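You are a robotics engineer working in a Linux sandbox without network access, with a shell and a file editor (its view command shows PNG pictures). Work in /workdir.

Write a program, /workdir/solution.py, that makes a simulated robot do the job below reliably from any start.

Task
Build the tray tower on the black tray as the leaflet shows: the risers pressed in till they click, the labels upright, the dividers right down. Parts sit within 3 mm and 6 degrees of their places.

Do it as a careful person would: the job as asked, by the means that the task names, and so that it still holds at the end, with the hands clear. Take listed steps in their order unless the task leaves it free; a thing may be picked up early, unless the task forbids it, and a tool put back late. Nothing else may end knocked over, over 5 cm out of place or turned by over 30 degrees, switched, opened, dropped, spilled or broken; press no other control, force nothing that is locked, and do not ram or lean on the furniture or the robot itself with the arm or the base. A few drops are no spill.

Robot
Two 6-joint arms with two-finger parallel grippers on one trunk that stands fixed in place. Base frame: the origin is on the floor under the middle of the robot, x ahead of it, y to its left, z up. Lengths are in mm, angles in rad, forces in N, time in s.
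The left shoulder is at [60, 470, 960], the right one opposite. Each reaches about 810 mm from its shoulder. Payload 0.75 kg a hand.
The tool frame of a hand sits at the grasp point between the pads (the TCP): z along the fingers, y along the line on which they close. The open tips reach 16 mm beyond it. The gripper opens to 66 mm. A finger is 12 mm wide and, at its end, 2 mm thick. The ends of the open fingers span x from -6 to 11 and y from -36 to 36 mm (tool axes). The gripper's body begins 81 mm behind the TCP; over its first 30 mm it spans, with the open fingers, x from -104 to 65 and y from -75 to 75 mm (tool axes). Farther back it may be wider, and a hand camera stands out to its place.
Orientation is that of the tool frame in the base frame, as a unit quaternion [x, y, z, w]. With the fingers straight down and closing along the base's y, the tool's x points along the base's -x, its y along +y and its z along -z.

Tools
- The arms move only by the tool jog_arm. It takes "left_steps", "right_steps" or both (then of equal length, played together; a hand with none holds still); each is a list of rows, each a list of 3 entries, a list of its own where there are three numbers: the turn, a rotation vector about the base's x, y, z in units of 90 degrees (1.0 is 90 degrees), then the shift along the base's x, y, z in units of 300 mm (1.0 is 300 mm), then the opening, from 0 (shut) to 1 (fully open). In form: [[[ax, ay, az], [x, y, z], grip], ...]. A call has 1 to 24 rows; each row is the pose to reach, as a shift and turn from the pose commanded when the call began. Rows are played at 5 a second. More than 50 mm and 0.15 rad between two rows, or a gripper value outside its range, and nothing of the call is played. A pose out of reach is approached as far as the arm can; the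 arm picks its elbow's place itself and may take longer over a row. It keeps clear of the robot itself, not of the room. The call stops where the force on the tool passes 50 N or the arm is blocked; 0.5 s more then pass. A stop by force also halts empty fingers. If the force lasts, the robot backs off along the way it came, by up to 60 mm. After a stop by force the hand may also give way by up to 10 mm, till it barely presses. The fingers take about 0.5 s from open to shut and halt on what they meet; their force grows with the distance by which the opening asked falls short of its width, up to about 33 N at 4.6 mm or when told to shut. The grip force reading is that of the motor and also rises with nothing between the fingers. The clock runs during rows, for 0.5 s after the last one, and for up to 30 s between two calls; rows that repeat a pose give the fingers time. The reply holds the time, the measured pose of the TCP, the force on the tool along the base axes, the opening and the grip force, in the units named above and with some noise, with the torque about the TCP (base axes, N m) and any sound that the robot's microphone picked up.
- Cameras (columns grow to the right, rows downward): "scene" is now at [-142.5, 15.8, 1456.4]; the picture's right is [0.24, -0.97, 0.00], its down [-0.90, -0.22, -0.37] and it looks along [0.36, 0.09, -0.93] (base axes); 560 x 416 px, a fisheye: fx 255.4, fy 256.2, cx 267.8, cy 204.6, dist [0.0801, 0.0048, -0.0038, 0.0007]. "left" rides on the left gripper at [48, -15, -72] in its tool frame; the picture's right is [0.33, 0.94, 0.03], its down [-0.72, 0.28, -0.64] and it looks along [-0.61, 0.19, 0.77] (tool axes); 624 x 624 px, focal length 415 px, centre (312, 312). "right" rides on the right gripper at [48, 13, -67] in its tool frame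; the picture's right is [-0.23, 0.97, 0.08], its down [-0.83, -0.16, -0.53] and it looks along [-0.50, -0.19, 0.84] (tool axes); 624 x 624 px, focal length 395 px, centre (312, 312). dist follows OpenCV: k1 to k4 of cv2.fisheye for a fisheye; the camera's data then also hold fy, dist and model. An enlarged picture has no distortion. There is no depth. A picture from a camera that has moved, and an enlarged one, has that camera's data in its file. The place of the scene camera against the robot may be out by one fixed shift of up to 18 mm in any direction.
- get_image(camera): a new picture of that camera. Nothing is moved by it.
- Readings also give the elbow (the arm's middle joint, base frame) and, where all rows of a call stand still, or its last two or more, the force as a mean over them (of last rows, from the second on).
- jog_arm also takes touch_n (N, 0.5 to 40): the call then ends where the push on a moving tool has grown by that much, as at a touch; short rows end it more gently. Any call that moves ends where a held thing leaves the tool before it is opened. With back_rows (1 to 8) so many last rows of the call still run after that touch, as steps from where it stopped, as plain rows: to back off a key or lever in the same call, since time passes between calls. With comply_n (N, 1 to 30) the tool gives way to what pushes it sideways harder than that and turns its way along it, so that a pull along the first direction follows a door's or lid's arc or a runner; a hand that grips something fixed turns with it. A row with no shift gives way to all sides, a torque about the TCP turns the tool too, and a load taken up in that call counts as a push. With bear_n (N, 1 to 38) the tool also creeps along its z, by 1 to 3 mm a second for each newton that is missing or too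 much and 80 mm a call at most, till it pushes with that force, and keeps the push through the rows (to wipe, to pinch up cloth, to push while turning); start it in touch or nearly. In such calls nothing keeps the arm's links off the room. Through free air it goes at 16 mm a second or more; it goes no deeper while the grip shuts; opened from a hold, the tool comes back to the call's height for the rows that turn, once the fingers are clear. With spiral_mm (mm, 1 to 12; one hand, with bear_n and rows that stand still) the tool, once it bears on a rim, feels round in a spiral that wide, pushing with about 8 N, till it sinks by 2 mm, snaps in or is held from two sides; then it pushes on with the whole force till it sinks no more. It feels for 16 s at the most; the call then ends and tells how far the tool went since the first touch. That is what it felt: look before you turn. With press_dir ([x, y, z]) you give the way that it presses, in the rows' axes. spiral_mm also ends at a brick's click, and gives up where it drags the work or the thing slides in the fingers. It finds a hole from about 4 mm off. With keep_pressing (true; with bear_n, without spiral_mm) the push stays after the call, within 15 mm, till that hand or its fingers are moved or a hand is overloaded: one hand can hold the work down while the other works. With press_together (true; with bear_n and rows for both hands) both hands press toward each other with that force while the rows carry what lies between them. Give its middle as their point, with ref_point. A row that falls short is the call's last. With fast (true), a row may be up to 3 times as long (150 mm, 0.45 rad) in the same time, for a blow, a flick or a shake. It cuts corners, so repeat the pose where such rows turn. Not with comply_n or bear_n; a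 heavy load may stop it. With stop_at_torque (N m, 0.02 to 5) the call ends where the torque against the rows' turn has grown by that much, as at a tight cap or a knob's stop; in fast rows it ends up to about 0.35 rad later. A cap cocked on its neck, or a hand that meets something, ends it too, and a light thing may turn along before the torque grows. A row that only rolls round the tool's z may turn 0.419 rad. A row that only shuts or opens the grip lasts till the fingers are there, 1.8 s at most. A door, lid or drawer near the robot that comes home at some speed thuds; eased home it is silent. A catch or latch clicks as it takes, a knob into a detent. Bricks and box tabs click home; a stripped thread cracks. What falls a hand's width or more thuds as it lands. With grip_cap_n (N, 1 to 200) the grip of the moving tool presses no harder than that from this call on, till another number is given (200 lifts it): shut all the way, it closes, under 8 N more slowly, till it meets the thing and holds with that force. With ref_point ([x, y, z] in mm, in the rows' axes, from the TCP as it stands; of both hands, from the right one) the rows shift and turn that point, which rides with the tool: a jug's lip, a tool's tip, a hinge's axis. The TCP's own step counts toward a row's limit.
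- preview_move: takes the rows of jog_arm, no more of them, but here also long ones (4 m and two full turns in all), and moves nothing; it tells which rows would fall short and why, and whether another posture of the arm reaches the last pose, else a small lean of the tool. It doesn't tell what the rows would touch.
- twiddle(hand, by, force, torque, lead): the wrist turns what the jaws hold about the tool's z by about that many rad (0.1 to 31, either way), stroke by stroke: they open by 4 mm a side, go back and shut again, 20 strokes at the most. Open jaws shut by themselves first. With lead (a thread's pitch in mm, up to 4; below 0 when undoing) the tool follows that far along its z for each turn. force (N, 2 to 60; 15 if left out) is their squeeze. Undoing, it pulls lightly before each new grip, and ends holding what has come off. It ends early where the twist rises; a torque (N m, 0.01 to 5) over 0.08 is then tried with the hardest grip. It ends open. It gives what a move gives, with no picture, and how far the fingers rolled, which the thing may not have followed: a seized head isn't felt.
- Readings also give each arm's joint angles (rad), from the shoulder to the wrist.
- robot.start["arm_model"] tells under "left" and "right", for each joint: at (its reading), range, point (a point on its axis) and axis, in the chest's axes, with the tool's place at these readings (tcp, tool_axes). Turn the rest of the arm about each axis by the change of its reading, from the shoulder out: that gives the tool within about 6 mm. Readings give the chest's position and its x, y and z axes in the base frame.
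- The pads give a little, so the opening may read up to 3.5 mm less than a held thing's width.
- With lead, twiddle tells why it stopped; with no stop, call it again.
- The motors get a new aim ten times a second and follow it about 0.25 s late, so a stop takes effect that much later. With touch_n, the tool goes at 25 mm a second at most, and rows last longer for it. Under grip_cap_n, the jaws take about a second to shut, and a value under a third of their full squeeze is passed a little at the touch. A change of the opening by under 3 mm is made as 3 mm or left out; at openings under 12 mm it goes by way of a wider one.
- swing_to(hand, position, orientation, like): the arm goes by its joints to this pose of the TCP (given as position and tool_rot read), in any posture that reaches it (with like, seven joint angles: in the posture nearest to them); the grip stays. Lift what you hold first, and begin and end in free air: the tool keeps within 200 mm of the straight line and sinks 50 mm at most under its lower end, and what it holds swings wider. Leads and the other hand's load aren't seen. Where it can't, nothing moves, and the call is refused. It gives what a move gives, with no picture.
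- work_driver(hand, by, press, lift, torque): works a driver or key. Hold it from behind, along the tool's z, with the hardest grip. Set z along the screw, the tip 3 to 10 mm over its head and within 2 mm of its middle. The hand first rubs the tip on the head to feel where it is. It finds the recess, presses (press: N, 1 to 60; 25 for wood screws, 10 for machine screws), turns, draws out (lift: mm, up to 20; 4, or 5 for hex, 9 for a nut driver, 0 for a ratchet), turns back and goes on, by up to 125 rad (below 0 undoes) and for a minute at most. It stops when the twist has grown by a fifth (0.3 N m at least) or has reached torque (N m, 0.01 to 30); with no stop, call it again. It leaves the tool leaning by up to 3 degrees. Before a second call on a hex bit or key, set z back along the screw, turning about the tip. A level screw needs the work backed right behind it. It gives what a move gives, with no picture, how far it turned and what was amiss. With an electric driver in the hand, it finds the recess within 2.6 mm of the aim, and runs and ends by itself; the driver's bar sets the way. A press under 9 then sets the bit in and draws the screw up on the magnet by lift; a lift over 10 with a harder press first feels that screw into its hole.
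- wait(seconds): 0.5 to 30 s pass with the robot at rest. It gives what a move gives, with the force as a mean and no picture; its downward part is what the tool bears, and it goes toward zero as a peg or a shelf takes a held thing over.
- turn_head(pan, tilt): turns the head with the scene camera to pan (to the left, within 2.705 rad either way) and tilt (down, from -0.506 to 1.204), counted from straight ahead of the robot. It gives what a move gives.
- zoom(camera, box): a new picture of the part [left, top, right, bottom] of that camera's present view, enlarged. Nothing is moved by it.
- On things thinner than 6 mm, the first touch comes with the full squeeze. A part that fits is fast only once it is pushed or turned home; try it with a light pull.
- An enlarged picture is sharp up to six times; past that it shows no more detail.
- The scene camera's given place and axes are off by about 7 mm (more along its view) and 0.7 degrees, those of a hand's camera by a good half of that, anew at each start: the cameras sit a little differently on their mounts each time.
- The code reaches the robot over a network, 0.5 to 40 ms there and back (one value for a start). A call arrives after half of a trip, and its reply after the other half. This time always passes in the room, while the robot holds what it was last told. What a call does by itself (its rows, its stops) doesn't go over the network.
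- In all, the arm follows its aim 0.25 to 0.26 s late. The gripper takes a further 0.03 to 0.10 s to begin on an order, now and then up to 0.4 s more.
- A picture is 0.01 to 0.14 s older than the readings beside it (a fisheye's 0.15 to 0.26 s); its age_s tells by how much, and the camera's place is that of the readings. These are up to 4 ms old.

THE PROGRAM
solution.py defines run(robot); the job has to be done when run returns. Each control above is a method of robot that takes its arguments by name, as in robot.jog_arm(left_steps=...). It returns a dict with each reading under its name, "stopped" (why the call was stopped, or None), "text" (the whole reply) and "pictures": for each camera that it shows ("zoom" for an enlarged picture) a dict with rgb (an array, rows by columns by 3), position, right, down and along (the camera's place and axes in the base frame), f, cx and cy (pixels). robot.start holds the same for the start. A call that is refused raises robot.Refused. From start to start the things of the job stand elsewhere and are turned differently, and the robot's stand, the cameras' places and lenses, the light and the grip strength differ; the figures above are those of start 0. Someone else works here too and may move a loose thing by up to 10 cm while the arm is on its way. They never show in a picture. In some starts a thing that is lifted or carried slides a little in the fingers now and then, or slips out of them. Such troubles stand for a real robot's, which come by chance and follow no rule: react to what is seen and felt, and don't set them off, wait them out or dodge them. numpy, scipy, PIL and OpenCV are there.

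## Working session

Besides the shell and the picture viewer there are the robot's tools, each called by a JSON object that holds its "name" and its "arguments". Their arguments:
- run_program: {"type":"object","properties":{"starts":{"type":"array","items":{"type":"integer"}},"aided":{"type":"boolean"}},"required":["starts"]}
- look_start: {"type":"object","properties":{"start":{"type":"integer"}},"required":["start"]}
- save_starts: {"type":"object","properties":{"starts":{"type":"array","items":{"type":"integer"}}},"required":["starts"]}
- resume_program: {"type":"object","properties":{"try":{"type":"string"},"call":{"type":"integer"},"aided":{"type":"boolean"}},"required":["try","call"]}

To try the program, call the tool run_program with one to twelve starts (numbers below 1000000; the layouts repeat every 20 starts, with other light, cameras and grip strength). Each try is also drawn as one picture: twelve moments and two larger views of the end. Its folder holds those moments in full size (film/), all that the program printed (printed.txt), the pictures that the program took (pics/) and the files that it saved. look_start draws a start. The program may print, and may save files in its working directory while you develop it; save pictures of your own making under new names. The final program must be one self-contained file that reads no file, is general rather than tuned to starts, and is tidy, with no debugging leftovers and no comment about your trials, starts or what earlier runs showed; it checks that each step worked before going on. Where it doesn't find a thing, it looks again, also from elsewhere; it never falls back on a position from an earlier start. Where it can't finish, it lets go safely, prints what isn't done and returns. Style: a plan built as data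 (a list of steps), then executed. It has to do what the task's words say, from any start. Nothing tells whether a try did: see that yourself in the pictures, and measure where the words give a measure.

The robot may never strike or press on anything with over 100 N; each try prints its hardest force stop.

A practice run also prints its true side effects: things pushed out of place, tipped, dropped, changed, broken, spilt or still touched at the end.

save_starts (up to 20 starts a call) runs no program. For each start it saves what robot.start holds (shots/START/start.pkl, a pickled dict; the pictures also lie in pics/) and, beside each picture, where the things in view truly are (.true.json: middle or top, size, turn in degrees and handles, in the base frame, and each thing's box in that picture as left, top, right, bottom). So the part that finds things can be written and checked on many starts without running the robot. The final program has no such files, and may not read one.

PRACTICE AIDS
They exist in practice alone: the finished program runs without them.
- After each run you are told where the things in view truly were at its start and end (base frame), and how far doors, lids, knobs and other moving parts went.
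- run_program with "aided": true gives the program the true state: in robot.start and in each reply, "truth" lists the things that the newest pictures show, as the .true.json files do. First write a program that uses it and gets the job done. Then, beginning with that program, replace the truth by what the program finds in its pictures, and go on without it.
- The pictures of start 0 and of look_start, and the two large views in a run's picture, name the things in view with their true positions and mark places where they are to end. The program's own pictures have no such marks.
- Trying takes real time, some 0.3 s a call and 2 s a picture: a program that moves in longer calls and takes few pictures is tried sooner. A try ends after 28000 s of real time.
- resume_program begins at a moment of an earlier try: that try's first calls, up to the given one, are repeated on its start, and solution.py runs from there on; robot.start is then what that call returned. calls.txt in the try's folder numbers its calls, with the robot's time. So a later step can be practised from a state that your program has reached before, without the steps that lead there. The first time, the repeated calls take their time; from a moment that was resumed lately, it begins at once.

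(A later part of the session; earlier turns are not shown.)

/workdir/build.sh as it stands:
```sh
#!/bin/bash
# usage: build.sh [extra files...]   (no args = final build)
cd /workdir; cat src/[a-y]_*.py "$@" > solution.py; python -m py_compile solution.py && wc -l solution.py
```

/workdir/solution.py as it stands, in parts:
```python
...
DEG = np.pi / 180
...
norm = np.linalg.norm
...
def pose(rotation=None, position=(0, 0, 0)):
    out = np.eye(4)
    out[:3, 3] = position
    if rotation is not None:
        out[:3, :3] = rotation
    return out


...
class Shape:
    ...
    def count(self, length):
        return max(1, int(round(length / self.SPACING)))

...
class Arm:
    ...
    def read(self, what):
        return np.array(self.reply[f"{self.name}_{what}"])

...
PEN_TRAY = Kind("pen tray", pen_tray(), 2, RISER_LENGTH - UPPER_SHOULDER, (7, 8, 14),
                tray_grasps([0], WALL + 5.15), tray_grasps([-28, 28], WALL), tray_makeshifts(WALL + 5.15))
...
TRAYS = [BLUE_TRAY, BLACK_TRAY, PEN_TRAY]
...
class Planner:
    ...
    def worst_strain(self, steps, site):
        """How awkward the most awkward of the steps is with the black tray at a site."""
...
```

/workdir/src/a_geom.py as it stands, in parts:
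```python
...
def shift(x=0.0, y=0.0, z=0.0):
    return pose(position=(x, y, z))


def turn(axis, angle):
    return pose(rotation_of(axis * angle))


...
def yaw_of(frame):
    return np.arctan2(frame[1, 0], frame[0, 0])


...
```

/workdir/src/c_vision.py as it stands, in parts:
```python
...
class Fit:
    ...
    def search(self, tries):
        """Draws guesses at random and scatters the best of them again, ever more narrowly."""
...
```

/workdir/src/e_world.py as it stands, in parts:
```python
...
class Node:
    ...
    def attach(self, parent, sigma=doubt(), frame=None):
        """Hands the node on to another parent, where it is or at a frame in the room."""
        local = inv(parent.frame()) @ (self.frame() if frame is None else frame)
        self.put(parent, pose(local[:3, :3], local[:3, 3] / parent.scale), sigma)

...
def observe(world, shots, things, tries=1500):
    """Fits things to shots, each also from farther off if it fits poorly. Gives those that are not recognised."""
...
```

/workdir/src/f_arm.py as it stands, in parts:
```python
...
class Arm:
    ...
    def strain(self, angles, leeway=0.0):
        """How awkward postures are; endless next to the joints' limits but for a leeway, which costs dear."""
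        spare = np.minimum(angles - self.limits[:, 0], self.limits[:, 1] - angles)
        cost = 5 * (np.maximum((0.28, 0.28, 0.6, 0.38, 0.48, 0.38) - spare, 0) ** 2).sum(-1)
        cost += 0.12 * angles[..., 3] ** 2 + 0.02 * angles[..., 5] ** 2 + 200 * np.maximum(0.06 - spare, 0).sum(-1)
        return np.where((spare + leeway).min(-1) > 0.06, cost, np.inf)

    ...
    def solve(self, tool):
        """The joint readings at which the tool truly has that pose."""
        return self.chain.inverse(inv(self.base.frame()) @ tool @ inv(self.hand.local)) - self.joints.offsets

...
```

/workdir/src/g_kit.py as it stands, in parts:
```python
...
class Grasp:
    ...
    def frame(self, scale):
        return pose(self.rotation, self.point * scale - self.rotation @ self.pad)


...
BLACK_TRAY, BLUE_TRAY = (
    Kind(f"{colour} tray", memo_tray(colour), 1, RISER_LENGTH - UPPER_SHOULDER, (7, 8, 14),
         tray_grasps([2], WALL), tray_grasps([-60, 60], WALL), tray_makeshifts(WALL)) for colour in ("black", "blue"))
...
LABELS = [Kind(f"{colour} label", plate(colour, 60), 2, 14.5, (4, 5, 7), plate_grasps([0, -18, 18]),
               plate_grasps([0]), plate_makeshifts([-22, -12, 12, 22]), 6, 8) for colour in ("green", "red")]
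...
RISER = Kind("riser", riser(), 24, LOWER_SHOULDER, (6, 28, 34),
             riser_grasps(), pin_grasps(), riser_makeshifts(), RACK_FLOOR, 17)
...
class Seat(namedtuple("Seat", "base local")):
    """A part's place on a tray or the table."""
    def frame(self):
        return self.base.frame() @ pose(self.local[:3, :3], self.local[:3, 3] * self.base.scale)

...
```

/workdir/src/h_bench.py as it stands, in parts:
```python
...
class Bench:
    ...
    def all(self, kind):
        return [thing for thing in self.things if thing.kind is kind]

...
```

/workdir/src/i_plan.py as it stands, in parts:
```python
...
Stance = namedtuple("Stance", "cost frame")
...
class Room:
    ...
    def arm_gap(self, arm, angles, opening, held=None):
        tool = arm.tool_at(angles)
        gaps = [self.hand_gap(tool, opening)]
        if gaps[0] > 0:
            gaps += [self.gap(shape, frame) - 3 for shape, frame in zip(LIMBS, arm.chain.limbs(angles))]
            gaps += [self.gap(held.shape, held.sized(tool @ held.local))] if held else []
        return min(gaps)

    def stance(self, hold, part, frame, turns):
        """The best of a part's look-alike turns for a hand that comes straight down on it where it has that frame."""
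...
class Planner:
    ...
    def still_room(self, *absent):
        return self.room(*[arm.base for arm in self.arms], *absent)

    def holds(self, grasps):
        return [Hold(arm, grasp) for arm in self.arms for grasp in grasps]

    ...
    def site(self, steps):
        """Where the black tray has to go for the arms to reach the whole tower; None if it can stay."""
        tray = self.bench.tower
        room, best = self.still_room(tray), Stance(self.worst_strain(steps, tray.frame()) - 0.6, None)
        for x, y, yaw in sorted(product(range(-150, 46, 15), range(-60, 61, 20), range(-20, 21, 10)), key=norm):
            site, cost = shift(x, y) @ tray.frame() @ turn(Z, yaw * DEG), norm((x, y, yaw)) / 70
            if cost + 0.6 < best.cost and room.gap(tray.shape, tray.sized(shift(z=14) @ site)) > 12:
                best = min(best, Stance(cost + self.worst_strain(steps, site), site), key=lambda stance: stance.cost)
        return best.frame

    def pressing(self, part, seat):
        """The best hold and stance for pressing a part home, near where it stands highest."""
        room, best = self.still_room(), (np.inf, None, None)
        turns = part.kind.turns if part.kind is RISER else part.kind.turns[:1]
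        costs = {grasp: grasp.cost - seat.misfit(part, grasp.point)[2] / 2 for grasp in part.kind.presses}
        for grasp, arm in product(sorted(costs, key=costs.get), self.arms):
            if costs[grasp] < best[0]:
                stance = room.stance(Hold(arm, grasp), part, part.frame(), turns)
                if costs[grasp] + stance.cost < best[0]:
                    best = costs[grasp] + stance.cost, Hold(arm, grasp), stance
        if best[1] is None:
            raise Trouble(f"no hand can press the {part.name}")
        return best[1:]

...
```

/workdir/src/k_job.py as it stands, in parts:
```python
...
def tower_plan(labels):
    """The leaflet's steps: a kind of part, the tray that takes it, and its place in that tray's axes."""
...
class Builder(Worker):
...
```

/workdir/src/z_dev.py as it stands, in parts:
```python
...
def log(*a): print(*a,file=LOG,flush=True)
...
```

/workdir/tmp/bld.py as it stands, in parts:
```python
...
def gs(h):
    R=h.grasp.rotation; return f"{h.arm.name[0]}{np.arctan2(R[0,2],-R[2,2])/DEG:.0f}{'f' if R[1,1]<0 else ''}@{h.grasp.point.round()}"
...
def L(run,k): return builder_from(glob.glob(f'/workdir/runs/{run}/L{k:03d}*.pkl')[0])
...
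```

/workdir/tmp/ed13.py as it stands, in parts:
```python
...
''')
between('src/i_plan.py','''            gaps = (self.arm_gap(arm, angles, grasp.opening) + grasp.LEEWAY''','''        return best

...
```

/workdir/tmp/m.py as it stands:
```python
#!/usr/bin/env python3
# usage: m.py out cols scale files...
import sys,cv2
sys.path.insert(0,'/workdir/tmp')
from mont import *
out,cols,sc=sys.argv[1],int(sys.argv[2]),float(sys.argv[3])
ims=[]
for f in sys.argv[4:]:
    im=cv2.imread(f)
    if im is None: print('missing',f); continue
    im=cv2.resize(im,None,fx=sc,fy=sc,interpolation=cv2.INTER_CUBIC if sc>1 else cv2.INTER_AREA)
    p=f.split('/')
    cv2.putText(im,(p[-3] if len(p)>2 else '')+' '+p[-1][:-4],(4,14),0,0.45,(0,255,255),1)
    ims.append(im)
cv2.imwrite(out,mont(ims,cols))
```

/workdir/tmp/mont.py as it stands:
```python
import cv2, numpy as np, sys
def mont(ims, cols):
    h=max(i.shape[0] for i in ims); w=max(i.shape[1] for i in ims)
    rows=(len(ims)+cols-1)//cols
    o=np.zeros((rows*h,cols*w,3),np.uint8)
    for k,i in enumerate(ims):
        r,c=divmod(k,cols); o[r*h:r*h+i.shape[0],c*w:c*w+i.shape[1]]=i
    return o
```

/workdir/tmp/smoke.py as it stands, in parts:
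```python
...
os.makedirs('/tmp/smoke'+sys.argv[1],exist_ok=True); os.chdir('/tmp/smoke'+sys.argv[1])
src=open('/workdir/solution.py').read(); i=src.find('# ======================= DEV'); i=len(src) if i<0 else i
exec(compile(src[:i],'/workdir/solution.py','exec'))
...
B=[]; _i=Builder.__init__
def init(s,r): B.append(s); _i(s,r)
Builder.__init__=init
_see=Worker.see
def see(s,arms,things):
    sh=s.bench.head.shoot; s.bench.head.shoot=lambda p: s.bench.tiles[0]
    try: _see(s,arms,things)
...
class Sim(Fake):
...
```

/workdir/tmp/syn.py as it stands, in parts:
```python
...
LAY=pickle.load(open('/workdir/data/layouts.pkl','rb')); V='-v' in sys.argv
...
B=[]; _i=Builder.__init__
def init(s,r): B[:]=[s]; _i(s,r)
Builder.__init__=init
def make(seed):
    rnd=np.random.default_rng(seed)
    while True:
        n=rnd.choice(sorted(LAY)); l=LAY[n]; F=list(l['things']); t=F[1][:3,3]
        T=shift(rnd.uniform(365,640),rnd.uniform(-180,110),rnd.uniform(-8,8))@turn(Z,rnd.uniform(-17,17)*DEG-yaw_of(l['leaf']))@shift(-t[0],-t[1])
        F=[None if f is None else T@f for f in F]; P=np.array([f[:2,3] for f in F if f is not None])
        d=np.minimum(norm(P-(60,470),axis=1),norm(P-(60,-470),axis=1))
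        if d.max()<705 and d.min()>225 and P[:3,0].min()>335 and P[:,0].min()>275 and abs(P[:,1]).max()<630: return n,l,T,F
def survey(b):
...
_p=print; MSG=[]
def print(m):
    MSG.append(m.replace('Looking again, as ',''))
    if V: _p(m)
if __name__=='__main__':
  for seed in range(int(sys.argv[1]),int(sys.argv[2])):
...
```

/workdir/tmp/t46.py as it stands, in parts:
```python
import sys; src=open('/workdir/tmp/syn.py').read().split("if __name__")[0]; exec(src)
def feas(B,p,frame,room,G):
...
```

```bash
cd /workdir/tmp; export OMP_NUM_THREADS=1 OPENBLAS_NUM_THREADS=1; cat > t51.py <<'E'
from bld import *
B=L('034_start319',77); p=B.bench.all(BLUE_TRAY)[0]; observe(B.world,B.shots,B.seen)
room=B.planner.still_room(); room2=B.planner.still_room(p)
for name,gr in(('press',p.kind.presses),('grasp',p.kind.grasps),('make',p.kind.makeshifts)):
    for h in B.planner.holds(gr):
        q=h.arm.solve(np.array([shift(z=z)@p.frame()@h.grasp.frame(p.scale) for z in(0,15,45)])); s=h.arm.strain(q).mean()
        if np.isfinite(s): print(name,gs(h),'strain %.2f'%s,'gap %.1f'%room.arm_gap(h.arm,q[0],h.grasp.opening),'w/o part %.1f'%room2.arm_gap(h.arm,q[0],h.grasp.opening),'cost %.1f'%room.stance(h,p,p.frame(),p.kind.turns[:1]).cost)
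E
python t51.py; cd ..; python - <<'E'
import re,glob,collections,numpy as np
R=collections.defaultdict(list); P=collections.Counter()
for f in glob.glob('/workdir/runs/02[3-6]_*/log.txt')+glob.glob('/workdir/runs/034_*/log.txt'):
    k=None
    for l in open(f):
        if ' let_go ' in l: k=' '.join(l.split()[6:])
        if ' press_home ' in l: P[' '.join(l.split()[5:])]+=1
        m=re.search(r'rise (\S+)',l)
        if m and k: R[k].append(float(m[1])); k=None
for k,v in R.items(): print(k,len(v),np.percentile(v,[0,10,50,90,97,100]).round(1),'presses',P[k])
E
grep -n "^SOCKETS" src/*; sed -n '10,35p' src/g_kit.py
```

```text
press l40@[-60.  87.  13.] strain 1.00 gap -5.3 w/o part 11.7 cost inf
press l40f@[-60.  87.  13.] strain 1.01 gap -5.6 w/o part 9.6 cost inf
press l50@[-60.  87.  13.] strain 0.92 gap -5.7 w/o part 8.7 cost inf
press l50f@[-60.  87.  13.] strain 0.94 gap -6.0 w/o part 6.2 cost inf
press l50@[60. 87. 13.] strain 1.47 gap -18.3 w/o part 12.0 cost inf
press l50f@[60. 87. 13.] strain 1.47 gap -29.6 w/o part -15.2 cost inf
press r10@[-60. -87.  13.] strain 0.02 gap -0.3 w/o part 12.0 cost inf
press r10f@[-60. -87.  13.] strain 0.68 gap -2.5 w/o part 12.0 cost inf
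press r20@[-60. -87.  13.] strain 0.00 gap -3.5 w/o part 12.0 cost inf
press r20f@[-60. -87.  13.] strain 0.56 gap -4.4 w/o part 12.0 cost inf
press r30@[-60. -87.  13.] strain 0.01 gap -4.8 w/o part 12.0 cost inf
press r30f@[-60. -87.  13.] strain 0.39 gap -5.4 w/o part 10.6 cost inf
press r40@[-60. -87.  13.] strain 0.47 gap -5.3 w/o part 9.9 cost inf
press r40f@[-60. -87.  13.] strain 0.65 gap -5.6 w/o part 8.0 cost inf
press r20@[-60.  87.  13.] strain 0.18 gap -3.5 w/o part 12.0 cost inf
press r20f@[-60.  87.  13.] strain 0.24 gap -4.5 w/o part 12.0 cost inf
press r30@[-60.  87.  13.] strain 0.02 gap -4.7 w/o part 12.0 cost inf
press r30f@[-60.  87.  13.] strain 0.13 gap -5.4 w/o part 12.0 cost inf
press r40@[-60.  87.  13.] strain 0.06 gap -5.3 w/o part 11.7 cost inf
press r40f@[-60.  87.  13.] strain 0.15 gap -5.6 w/o part 9.6 cost inf
press r50@[-60.  87.  13.] strain 0.32 gap -5.7 w/o part 8.7 cost inf
press r50f@[-60.  87.  13.] strain 0.36 gap -6.0 w/o part 6.2 cost inf
press r40@[ 60. -87.  13.] strain 0.09 gap -7.6 w/o part 12.0 cost inf
press r40f@[ 60. -87.  13.] strain 0.50 gap -19.4 w/o part 1.7 cost inf
press r50@[ 60. -87.  13.] strain 0.47 gap -18.2 w/o part 12.0 cost inf
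press r50f@[ 60. -87.  13.] strain 0.68 gap -29.6 w/o part -15.5 cost inf
press r50@[60. 87. 13.] strain 0.70 gap -18.3 w/o part 12.0 cost inf
press r50f@[60. 87. 13.] strain 0.66 gap -29.6 w/o part -15.2 cost inf
grasp l40@[ 2. 87. 13.] strain 1.27 gap -4.1 w/o part 12.0 cost inf
grasp l40f@[ 2. 87. 13.] strain 1.27 gap 2.3 w/o part 12.0 cost 1.5
grasp l50@[ 2. 87. 13.] strain 0.97 gap -14.3 w/o part 12.0 cost inf
grasp l50f@[ 2. 87. 13.] strain 0.97 gap -2.8 w/o part 12.0 cost inf
grasp r20@[  2. -87.  13.] strain 0.38 gap 2.6 w/o part 12.0 cost 0.6
grasp r20f@[  2. -87.  13.] strain 0.91 gap 2.9 w/o part 12.0 cost 1.1
grasp r30@[  2. -87.  13.] strain 0.00 gap 2.0 w/o part 12.0 cost 0.3
grasp r30f@[  2. -87.  13.] strain 0.52 gap 2.5 w/o part 12.0 cost 0.8
grasp r40@[  2. -87.  13.] strain 0.15 gap -4.1 w/o part 12.0 cost inf
grasp r40f@[  2. -87.  13.] strain 0.44 gap 2.3 w/o part 12.0 cost 0.7
grasp r30@[ 2. 87. 13.] strain 1.03 gap 2.0 w/o part 12.0 cost 1.3
grasp r30f@[ 2. 87. 13.] strain 0.87 gap 2.5 w/o part 12.0 cost 1.1
grasp r40@[ 2. 87. 13.] strain 0.07 gap -4.1 w/o part 12.0 cost inf
grasp r40f@[ 2. 87. 13.] strain 0.15 gap 2.3 w/o part 12.0 cost 0.4
grasp r50@[ 2. 87. 13.] strain 0.18 gap -14.3 w/o part 12.0 cost inf
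grasp r50f@[ 2. 87. 13.] strain 0.25 gap -2.8 w/o part 12.0 cost inf
make l-0@[117.   0.  13.] strain 1.49 gap -3.6 w/o part 12.0 cost inf
green label 45 [0.2 0.4 0.7 1.1 1.8 9.7] presses 5
riser 342 [-0.8 -0.2  0.1  0.8  3.7  4.9] presses 26
blue tray 52 [-0.1  0.2  0.8  1.7  2.3  2.9] presses 22
red label 48 [0.3 0.5 0.7 1.3 2.1 2.7] presses 8
pen tray 41 [-0.3  0.   0.5  0.9  1.2  1.7] presses 2
long divider 41 [-0.6 -0.3  0.1  0.7  3.   4.7] presses 2
short divider 118 [-0.4  0.4  0.6  0.7  0.8  3. ] presses 1
black tray 8 [-0.5 -0.3  0.   0.5  1.   1.2] presses 1
src/b_shapes.py:10:SOCKETS = [(x, y) for x in (85.1, -85.1) for y in (-94.55, 94.55)]

    def __init__(self, point, tilt, flip, width, cost=0.0, axes=pose(), pad=PINCH):
        self.point, self.pad, self.width = np.array(point, float), pad, width
        self.rotation = (axes @ turn(Y, np.pi - tilt * DEG) @ turn(Z, np.pi * flip))[:3, :3]
        self.cost = cost + (tilt / 80) ** 2
        self.opening = width + self.SLACK

    def frame(self, scale):
        return pose(self.rotation, self.point * scale - self.rotation @ self.pad)


class Makeshift(Grasp):
    """A grasp that is not freely chosen, for which some mm less room have to do."""
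    LEEWAY, SLACK = 2.5, 10.0


class PresentGrasp(Grasp):
    """The grasp that an arm truly has on its part."""
    LEEWAY = Makeshift.LEEWAY

    def __init__(self, arm):
        grip = inv(arm.held.local)
        super().__init__(carry(grip, PINCH) / arm.held.scale, 0, 0, arm.grasp.width)
        self.rotation = grip[:3, :3]
```

```bash
cd /workdir; ls runs/034_start319/L077*; python tmp/m.py /tmp/a.png 1 0.8 runs/034_start319/L077*.jpg
```

```text
runs/034_start319/L077_blue_tray.jpg
runs/034_start319/L077_blue_tray.pkl
```

View /tmp/a.png

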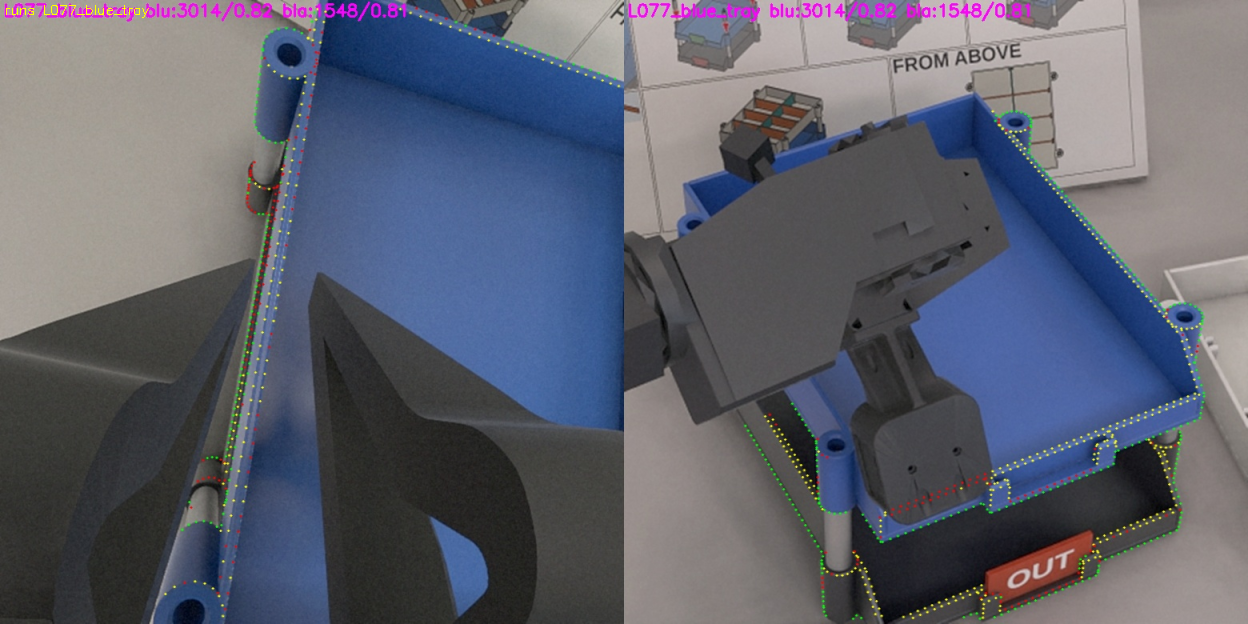

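```bash
cd /workdir; export OMP_NUM_THREADS=1 OPENBLAS_NUM_THREADS=1; ./build.sh; cp solution.py /tmp/old_solution.py; python - <<'E'
def sub(f,a,b):
    f='/workdir/'+f; s=open(f).read(); assert s.count(a)==1,(f,a,s.count(a)); open(f,'w').write(s.replace(a,b))
sub('src/i_plan.py','''        """The best hold and stance for pressing a part home, near where it stands highest."""
''','''        """The best hold and stance for pressing a part home: near where it stands highest, else as it is carried."""
''')
sub('src/i_plan.py','''for grasp in part.kind.presses}
''','''for grasp in part.kind.presses}
        costs.update({grasp: grasp.cost + 4 for grasp in part.kind.grasps})
''')
sub('tmp/syn.py',"def init(s,r): B[:]=[s]; _i(s,r)","""def init(s,r):
    B[:]=[s]; _i(s,r)
    if '-o' in sys.argv:
        rnd=np.random.default_rng(seed+7)
        for a in s.arms: a.joints.offsets=a.joints.offsets+rnd.normal(size=6)*np.array([1.2,.5,.5,3.5,2.5,2])*DEG""")
sub('tmp/syn.py',"open('/workdir/solution.py').read()","open(os.environ.get('SOL','/workdir/solution.py')).read()")
E
./build.sh; awk 'length>120' solution.py; grep -n "class Joints" -A28 solution.py; sed -n '/class Sim/,/_pp=/p' tmp/smoke.py | cut -c1-250; cd tmp; (SOL=/tmp/old_solution.py timeout 500 python syn.py 500 560 -p -o > /tmp/syn_old.txt &  timeout 500 python syn.py 500 560 -p -o > /tmp/syn_new.txt; wait); for f in old new; do echo $f $(grep -c OK /tmp/syn_$f.txt) of $(wc -l < /tmp/syn_$f.txt); grep -v OK /tmp/syn_$f.txt | cut -c1-170; done
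```

```text
2372 solution.py
2373 solution.py
836:class Joints(Node):
837-    """An arm's tool against its base; the six unknowns are the errors of the joint readings."""
838-
839-    def __init__(self, world, parent, chain, angles):
840-        self.chain, self.angles, self.offsets = chain, angles, np.zeros(6)
841-        super().__init__(world, parent, chain.forward(angles)[0], np.array([1.3, 0.7, 0.7, 3.5, 2.8, 2.8]) * DEG)
842-
843-    def correct(self, step):
844-        self.offsets = self.offsets + step
845-        self.local = self.chain.forward(self.angles + self.offsets)[0]
846-
847-    def influence(self, point):
848-        return super().influence(point) @ self.chain.jacobian(self.angles + self.offsets)
849-
850-
851-class World:
852-    def __init__(self):
853-        self.scale, self.covariance, self.nodes = 1.0, np.array([[0.06 ** 2]]), []
854-
855-    def enlist(self, node):
856-        self.nodes.append(node)
857-        self.covariance = np.pad(self.covariance, (0, 6))
858-        return slice(len(self.covariance) - 6, len(self.covariance))
859-
860-    def bodies(self):
861-        return [node for node in self.nodes if node.shape and node.parent]
862-
863-    def correct(self, step):
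864-        self.scale *= 1 + step[0]
class Sim(Fake):
    def __init__(s,n):
        super().__init__(n); s.state={k:v for k,v in s.start.items() if k not in('pictures',)}; s.jogs=0
        s.T={h:pose(Rotation.from_quat(s.start[h+'_tool_rot']).as_matrix(),s.start[h+'_position']) for h in('left','right')}; s.q={}
    def jog_arm(s,**k):
        s.jogs+=1; (key,rows),=[(a,b) for a,b in k.items() if a.endswith('steps')]; h=key[:-6]; arm=B[0].arms[h=='right']; last=np.zeros((2,3))
        for r in rows:
            d=np.array(r[:2])-last; last=np.array(r[:2]); assert norm(d[1])*300<50.01 and 0<=r[2]<=1
        s.T[h]=nudged(s.T[h],np.r_[last[1]*300,last[0]*np.pi/2]); c=arm.chain.inverse(s.T[h]); c=2*c-arm.chain.inverse(arm.chain.braced(c)); s.q[h]=np.clip(s.q.get(h,arm.angles),c-Arm.STICTION,c+Arm.STICTION); T=arm.chain.forward(s.q[h])[0]
        f=sys._getframe(); text=''
        while f:
            if f.f_code.co_name=='press' and f.f_locals['limit']>20: text='heard: snap'
            f=f.f_back
        s.state=dict(s.state,stopped=None,text=text,**{h+'_position':T[:3,3],h+'_tool_rot':Rotation.from_matrix(T[:3,:3]).as_quat(),h+'_grip_width':rows[-1][2]*66 or arm.grasp.width*(not any(x.name=='_s2' and x.line.startswith('self.grip(0)') for x i
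        return s.state
_pp=Builder.prepare
old 10 of 10
new 10 of 10
```

```bash
cd /workdir/tmp; export OMP_NUM_THREADS=1 OPENBLAS_NUM_THREADS=1; cat > t52.py <<'E'
"""press feasibility at every seat, far-heavy layouts: t52.py from to -o"""
import sys; src=open('/workdir/tmp/syn.py').read(); exec(src[:src.index("if __name__")])
import collections; C=collections.Counter()
for seed in range(int(sys.argv[1]),int(sys.argv[2])):
    CUR=make(seed)
    if CUR[3][1][0,3]<480 or any(f is None for f in CUR[3]): continue
    b=Builder(Sim(1)); bench=b.bench; bench.survey(); steps=tower_plan(LABELS); site=b.planner.site(steps); rnd=np.random.default_rng(seed)
    bench.tower.attach(bench.table,frame=shift(*rnd.normal(size=2)*5)@(bench.tower.frame() if site is None else site)@turn(Z,rnd.normal()*DEG))
    out=[]; C['layouts']+=1
    for st in steps:
        seat=Seat(bench.all(st.base)[0],st.local); p=[t for t in bench.all(st.kind) if not t.fitted][0]
        p.shape=p.kind.shape; p.attach(seat.base,frame=shift(z=4 if p.kind is RISER else 2)@seat.frame())
        try:
            h,s=b.planner.pressing(p,seat)
            if h.grasp not in p.kind.presses: out.append('fallback '+p.name)
        except Trouble: out.append('NONE '+p.name)
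        p.attach(seat.base,frame=seat.frame()); p.fitted=True
    C.update(out)
    if out: _p(seed,bench.tower.frame()[:2,3].round(),round(yaw_of(bench.tower.frame())/DEG),round(b.world.scale,2),out,flush=True)
_p(C)
E
(timeout 560 python t52.py 1000 1500 -o > /tmp/p1.txt 2>&1 & timeout 560 python t52.py 1500 2000 -o > /tmp/p2.txt 2>&1; wait); cat /tmp/p1.txt /tmp/p2.txt | cut -c1-150 | tail -50
```

```text
1022 [554.  44.] -32 0.92 ['fallback blue tray']
1046 [571.  34.] -28 0.92 ['fallback blue tray']
1077 [529. -31.] 6 1.02 ['NONE short divider']
1093 [569. -61.] 30 1.03 ['fallback blue tray']
1103 [563. -15.] 18 0.99 ['fallback blue tray']
1326 [573.  20.] -23 0.93 ['fallback blue tray']
1327 [542.  38.] -32 0.92 ['fallback blue tray']
1342 [559.  -9.] 12 0.99 ['fallback blue tray']
1354 [589. -58.] 34 0.96 ['fallback blue tray']
1456 [516. 112.] -16 1.07 ['NONE short divider']
1481 [585. -37.] 29 1.03 ['fallback blue tray']
Counter({'layouts': 219, 'fallback blue tray': 9, 'NONE short divider': 2})
1557 [564.  39.] -27 0.99 ['fallback blue tray']
1582 [551.   8.] -25 0.99 ['fallback blue tray']
1605 [588. -35.] 27 0.99 ['fallback blue tray']
1633 [565. -23.] 14 1.07 ['NONE short divider']
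1715 [576.  20.] -23 0.93 ['fallback blue tray']
1770 [564. -53.] 28 1.03 ['fallback blue tray']
1784 [551.  12.] -24 0.93 ['fallback blue tray']
1903 [567. -75.] 35 0.96 ['fallback blue tray']
1908 [557. -38.] 15 1.06 ['NONE short divider']
Counter({'layouts': 221, 'fallback blue tray': 7, 'NONE short divider': 2})
```

```bash
cd /workdir/tmp; export OMP_NUM_THREADS=1 OPENBLAS_NUM_THREADS=1; grep -n "def strain" -A12 ../solution.py; cat > t53.py <<'E'
import sys; src=open('/workdir/tmp/syn.py').read(); exec(src[:src.index("if __name__")])
def margin(b,steps,S):
    return next((d for d in range(0,80,2) if not np.isfinite(b.planner.worst_strain(steps,shift(d)@S))),80)
for seed in (1077,1456,1633,1908):
    CUR=make(seed); b=Builder(Sim(1)); bench=b.bench; bench.survey(); steps=tower_plan(LABELS); site=b.planner.site(steps); S=bench.tower.frame() if site is None else site
    _p(seed,'lay',CUR[0],bench.tower.frame()[:3,3].round(),'->',S[:2,3].round(),round(yaw_of(S)/DEG),'strain',[round(b.planner.worst_strain(steps,shift(d)@S),2) for d in(-30,-15,0,5,10)],'margin',margin(b,steps,S))
seed=0
for n in sorted(LAY):
    l=LAY[n]; CUR=(n,l,pose(),list(l['things'])); o=[]
    for seed in range(4):
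        b=Builder(Sim(1)); bench=b.bench; bench.survey(); steps=tower_plan(LABELS); site=b.planner.site(steps); S=bench.tower.frame() if site is None else site
        o.append(f"mv{norm((S-bench.tower.frame())[:2,3]):.0f}/s{b.planner.worst_strain(steps,S):.1f}/m{margin(b,steps,S)}")
    if any(not x.endswith('m80') for x in o): _p(n,*o)
E
python t53.py -o
```

```text
1025:    def strain(self, angles, leeway=0.0):
1026-        """How awkward postures are; endless next to the joints' limits but for a leeway, which costs dear."""
1027-        spare = np.minimum(angles - self.limits[:, 0], self.limits[:, 1] - angles)
1028-        cost = 5 * (np.maximum((0.28, 0.28, 0.6, 0.38, 0.48, 0.38) - spare, 0) ** 2).sum(-1)
1029-        cost += 0.12 * angles[..., 3] ** 2 + 0.02 * angles[..., 5] ** 2 + 200 * np.maximum(0.06 - spare, 0).sum(-1)
1030-        return np.where((spare + leeway).min(-1) > 0.06, cost, np.inf)
1031-
1032-    def tool_at(self, angles):
1033-        return self.base.frame() @ self.chain.forward(angles + self.joints.offsets)[0] @ self.hand.local
1034-
1035-    def solve(self, tool):
1036-        """The joint readings at which the tool truly has that pose."""
1037-        return self.chain.inverse(inv(self.base.frame()) @ tool @ inv(self.hand.local)) - self.joints.offsets
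1077 lay 9 [535. -25. 753.] -> [535. -25.] 7 strain [np.float64(1.21), np.float64(1.52), np.float64(1.9), np.float64(2.12), np.float64(2.44)] margin 12
1456 lay 4 [514. 108. 752.] -> [514. 108.] -15 strain [np.float64(1.36), np.float64(1.64), np.float64(1.96), np.float64(2.19), np.float64(inf)] margin 10
1633 lay 4 [565. -24. 753.] -> [565. -24.] 15 strain [np.float64(1.24), np.float64(1.59), np.float64(1.92), np.float64(2.14), np.float64(inf)] margin 10
1908 lay 1 [558. -33. 749.] -> [558. -33.] 15 strain [np.float64(1.23), np.float64(1.55), np.float64(1.86), np.float64(2.06), np.float64(2.35)] margin 12
0 mv85/s0.9/m36 mv72/s1.0/m18 mv85/s0.9/m36 mv85/s0.9/m34
8 mv0/s1.1/m42 mv0/s1.1/m42 mv0/s1.1/m42 mv0/s1.1/m42
12 mv0/s1.2/m38 mv0/s1.2/m38 mv0/s1.2/m38 mv0/s1.2/m38
16 mv0/s0.9/m74 mv0/s0.9/m74 mv0/s0.9/m76 mv0/s0.9/m74
```

```bash
cd /workdir; export OMP_NUM_THREADS=1 OPENBLAS_NUM_THREADS=1; python - <<'E'
def sub(f,a,b):
    f='/workdir/'+f; s=open(f).read(); assert s.count(a)==1,(f,a,s.count(a)); open(f,'w').write(s.replace(a,b))
sub('src/i_plan.py','''        tray = self.bench.tower
        room, best = self.still_room(tray), Stance(self.worst_strain(steps, tray.frame()) - 0.6, None)
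''','''        def strain(site):
            """A site counts as worse where a small drift would take a step out of reach."""
            return self.worst_strain(steps, site) + np.isinf(self.worst_strain(steps, shift(x=20) @ site))

        tray = self.bench.tower
        room, best = self.still_room(tray), Stance(strain(tray.frame()) - 0.6, None)
''')
sub('src/i_plan.py','Stance(cost + self.worst_strain(steps, site), site)','Stance(cost + strain(site), site)')
E
./build.sh; awk 'length>120' solution.py; cd tmp; (timeout 500 python t52.py 1000 1500 -o > /tmp/p1.txt 2>&1 & timeout 500 python t53.py -o 2>&1 | sed 's/np.float64//g' > /tmp/p2.txt; wait); grep "NONE\|Counter" /tmp/p1.txt; tail -1 /tmp/p1.txt; cat /tmp/p2.txt; cd ..; cat > exp/fallb.py <<'E'

# harness: every stacked tray is pressed once, by its carrying grasp
_pr=Planner.pressing
def _pr2(s,p,seat):
    keep=p.kind.presses
    if p.kind in TRAYS: p.kind.presses=[]
    try: o=_pr(s,p,seat); log('    presshold',gs(o[0])); return o
    finally: p.kind.presses=keep
Planner.pressing=_pr2
_home=Seat.is_home
Seat.is_home=lambda s,p,n: _home(s,p,n) and (n>0 or p.kind not in (BLUE_TRAY,PEN_TRAY))
E
./build.sh src/z_dev.py exp/fallb.py
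```

```text
2377 solution.py
1103 [563. -15.] 18 0.99 ['fallback blue tray']
1077 lay 9 [535. -25. 753.] -> [520. -25.] 17 strain [(0.81), (0.86), (1.05), (1.06), (1.08)] margin 66
1456 lay 4 [514. 108. 752.] -> [454. 128.] -5 strain [(0.48), (0.53), (0.58), (0.61), (0.66)] margin 80
1633 lay 4 [565. -24. 753.] -> [535. -24.] 15 strain [(0.99), (1.08), (1.24), (1.34), (1.46)] margin 40
1908 lay 1 [558. -33. 749.] -> [528. -33.] 25 strain [(0.78), (0.8), (0.92), (0.99), (1.04)] margin 72
0 mv85/s0.9/m36 mv85/s0.9/m32 mv85/s0.9/m36 mv85/s0.9/m34
8 mv0/s1.1/m42 mv0/s1.1/m42 mv0/s1.1/m42 mv0/s1.1/m42
12 mv0/s1.2/m38 mv0/s1.2/m38 mv0/s1.2/m38 mv0/s1.2/m38
16 mv0/s0.9/m74 mv0/s0.9/m74 mv0/s0.9/m76 mv0/s0.9/m74
2502 solution.py
```

{"name": "run_program", "arguments": {"starts": [319,400,412]}}

```text
start 319: the program ran to its end; ended at 1271 s after 1083 calls; force stops 0; side effects: none; picture: runs/035_start319/film.png
truly, at the start (base frame, mm): memo tray middle [575.0, -43.0, 776.0], turned -79.0 degrees; memo tray middle [530.0, 178.0, 776.0], turned -73.0 degrees; pen tray middle [557.0, -278.0, 772.0], turned -74.0 degrees; label plate middle [324.0, 329.0, 776.0], turned -95.0 degrees; label plate middle [362.0, 325.0, 776.0], turned -95.0 degrees; long divider middle [691.0, -408.0, 776.0], turned 177.0 degrees; short divider middle [689.0, -431.0, 776.0], turned 177.0 degrees; short divider middle [688.0, -454.0, 776.0], turned 177.0 degrees; short divider middle [687.0, -478.0, 776.0], turned 177.0 degrees; tray riser middle [439.0, 375.0, 801.0], turned 170.0 degrees; tray riser middle [478.0, 378.0, 801.0], turned -155.0 degrees; tray riser middle [517.0, 382.0, 801.0], turned 158.0 degrees; tray riser middle [555.0, 385.0, 801.0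], turned 50.0 degrees; tray riser middle [417.0, 346.0, 801.0], turned 104.0 degrees; tray riser middle [481.0, 341.0, 801.0], turned -73.0 degrees; tray riser middle [520.0, 345.0, 801.0], turned 88.0 degrees
truly, at the end (base frame, mm): memo tray middle [547.0, -46.0, 776.0], turned -58.0 degrees; memo tray middle [547.0, -46.0, 860.0], turned -58.0 degrees; pen tray middle [550.0, -45.0, 940.0], turned -58.0 degrees; label plate middle [451.0, -107.0, 774.0], turned 122.0 degrees; label plate middle [451.0, -107.0, 858.0], turned 122.0 degrees; long divider middle [550.0, -45.0, 942.0], turned -148.0 degrees; short divider middle [504.0, -74.0, 942.0], turned -58.0 degrees; short divider middle [549.0, -45.0, 942.0], turned -58.0 degrees; short divider middle [596.0, -16.0, 942.0], turned -58.0 degrees; tray riser middle [571.0, 77.0, 898.0], turned -77.0 degrees; tray riser middle [571.0, 78.0, 815.0], turned -53.0 degrees; tray riser middle [431.0, -11.0, 898.0], turned 66.0 degrees; round stamp middle [242.0, 755.0, 788.0], turned -49.0 degrees; oblong stamp middle [219.0, 645.0, 788.0], turned -41.0 degrees; oblong stamp middle [303.0, 772.0, 788.0], turned -127.0 degrees; round stamp middle [279.0, 614.0, 788.0], turned -50.0 degrees
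The tower is built.
calls 1083 real 1845

start 400: the program ran to its end; ended at 1216 s after 961 calls; force stops 0; side effects: none; picture: runs/035_start400/film.png
truly, at the start (base frame, mm): memo tray middle [629.0, 70.0, 768.0], turned -89.0 degrees; memo tray middle [592.0, 342.0, 768.0], turned -89.0 degrees; pen tray middle [535.0, -149.0, 764.0], turned -90.0 degrees; label plate middle [432.0, 482.0, 768.0], turned 71.0 degrees; label plate middle [467.0, 470.0, 768.0], turned 71.0 degrees; long divider middle [630.0, -301.0, 768.0], turned -1.0 degrees; short divider middle [630.0, -323.0, 768.0], turned -1.0 degrees; short divider middle [629.0, -345.0, 768.0], turned -1.0 degrees; short divider middle [629.0, -367.0, 768.0], turned -1.0 degrees; tray riser middle [558.0, 509.0, 791.0], turned 109.0 degrees; round stamp middle [424.0, 738.0, 780.0], turned -107.0 degrees; oblong stamp middle [442.0, 847.0, 780.0], turned -72.0 degrees; oblong stamp middle [435.0, 665.0, 780.0], turned -117.0 degrees; round stamp middle [470.0, 934.0, 780.0], turned -117.0 degrees; round stamp middle [525.0, 814.0, 780.0], turned -65.0 degrees; round stamp middle [511.0, 670.0, 780.0], turned -89.0 degrees
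truly, at the end (base frame, mm): memo tray middle [555.0, 107.0, 768.0], turned -81.0 degrees; memo tray middle [556.0, 107.0, 848.0], turned -81.0 degrees; pen tray middle [559.0, 107.0, 924.0], turned -81.0 degrees; label plate middle [449.0, 90.0, 766.0], turned -81.0 degrees; label plate middle [449.0, 90.0, 846.0], turned -81.0 degrees; long divider middle [559.0, 107.0, 925.0], turned -171.0 degrees; short divider middle [611.0, 115.0, 925.0], turned 99.0 degrees; short divider middle [560.0, 107.0, 925.0], turned 99.0 degrees; short divider middle [508.0, 98.0, 925.0], turned 99.0 degrees; tray riser middle [467.0, 182.0, 804.0], turned 74.0 degrees; tray riser middle [651.0, 34.0, 884.0], turned 150.0 degrees; tray riser middle [622.0, 207.0, 804.0], turned 89.0 degrees; tray riser middle [622.0, 206.0, 884.0], turned 14.0 degrees; tray riser middle [467.0, 181.0, 884.0], turned 73.0 degrees; tray riser middle [495.0, 8.0, 884.0], turned -103.0 degrees; tray riser middle [495.0, 9.0, 804.0], turned -148.0 degrees
Looking again, as the pen tray has slipped out of the fingers.
The tower is built.
calls 961 real 1658

start 412: the program ran to its end; ended at 1036 s after 916 calls; force stops 0; side effects: none; picture: runs/035_start412/film.png
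truly, at the start (base frame, mm): memo tray middle [492.0, -5.0, 761.0], turned -91.0 degrees; memo tray middle [470.0, 246.0, 761.0], turned -78.0 degrees; pen tray middle [471.0, -260.0, 757.0], turned -99.0 degrees; label plate middle [396.0, 437.0, 761.0], turned -100.0 degrees; label plate middle [437.0, 430.0, 761.0], turned 80.0 degrees; long divider middle [517.0, -450.0, 761.0], turned 176.0 degrees; short divider middle [519.0, -425.0, 761.0], turned 176.0 degrees; short divider middle [515.0, -475.0, 761.0], turned -4.0 degrees; short divider middle [514.0, -499.0, 761.0], turned -4.0 degrees; tray riser middle [577.0, 439.0, 788.0], turned 37.0 degrees; tray riser middle [618.0, 440.0, 788.0], turned 61.0 degrees; tray riser middle [659.0, 440.0, 788.0], turned -140.0 degrees; tray riser middle [700.0, 461.0, 787.0], turned 130.0 degrees; tray riser middle [577.0, 400.0, 788.0], turned 107.0 degrees; tray riser middle [618.0, 401.0, 788.0], turned 91.0 degrees; tray riser middle [659.0, 401.0, 788.0], turned 91.0 degrees
truly, at the end (base frame, mm): memo tray middle [493.0, -5.0, 761.0], turned -90.0 degrees; memo tray middle [493.0, -4.0, 850.0], turned -90.0 degrees; pen tray middle [496.0, -5.0, 934.0], turned -90.0 degrees; label plate middle [373.0, -4.0, 759.0], turned 90.0 degrees; label plate middle [373.0, -3.0, 848.0], turned -90.0 degrees; long divider middle [496.0, -5.0, 936.0], turned 180.0 degrees; short divider middle [497.0, -4.0, 936.0], turned -90.0 degrees; short divider middle [554.0, -5.0, 936.0], turned 90.0 degrees; short divider middle [439.0, -4.0, 936.0], turned -90.0 degrees; tray riser middle [410.0, 93.0, 891.0], turned 13.0 degrees; tray riser middle [583.0, -102.0, 891.0], turned -27.0 degrees; tray riser middle [409.0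, -101.0, 891.0], turned -12.0 degrees; tray riser middle [585.0, 92.0, 891.0], turned 76.0 degrees; oblong stamp middle [393.0, 737.0, 772.0], turned -61.0 degrees; round stamp middle [384.0, 839.0, 772.0], turned -30.0 degrees; round stamp middle [428.0, 647.0, 772.0], turned -83.0 degrees
The tower is built.
calls 916 real 1501
```

```bash
cd /workdir; ./build.sh; for f in runs/035_*/log.txt; do echo $f; grep -B3 -A24 "press_home .* tray" $f | grep "misfit\|presshold\|press_home" | cut -c1-70; done
```

```text
2377 solution.py
runs/035_start319/log.txt
    misfit [-0.5 -0.3  0.4] rise 0.7 lean 0.2
> 437 533.3 r598 press_home blue tray
    presshold r30@[  2. -87.  13.]
    misfit [-0.5 -0.4  0.4] rise 0.8 lean 0.2
    misfit [-0.2  0.1 -0.1] rise -0.1 lean 0.1
> 812 958.4 r1234 press_home pen tray
    presshold r-30f@[ 0. 84. 13.]
    misfit [0.1 0.2 0. ] rise 0.1 lean 0.1
runs/035_start400/log.txt
    misfit [-0.2  0.   0.9] rise 0.9 lean 0.0
> 359 448.7 r499 press_home blue tray
    presshold l10@[ 2. 87. 13.]
    misfit [ 0.2 -0.1  0.4] rise 0.4 lean 0.0
    misfit [-0.4 -0.3  0.7] rise 1.0 lean 0.1
> 676 830.4 r1051 press_home pen tray
    presshold l10@[ 0. 84. 13.]
    misfit [-0.3 -0.5  0.6] rise 0.8 lean 0.1
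runs/035_start412/log.txt
    misfit [ 0.4 -0.3  0.4] rise 0.6 lean 0.1
> 378 434.4 r477 press_home blue tray
    presshold l10@[ 2. 87. 13.]
    misfit [ 0.1 -0.4  0.3] rise 0.5 lean 0.1
    misfit [-0.1  0.2  0.6] rise 0.9 lean 0.2
> 685 740.4 r994 press_home pen tray
    presshold l-20f@[  0. -84.  13.]
    misfit [ 0.  -0.5  0.6] rise 0.9 lean 0.1
```

```bash
cd /workdir; cp solution.py bak/final_036.py; cp -r src bak/src_036; grep -c "DEV\|harness" solution.py
```

```text
0
```

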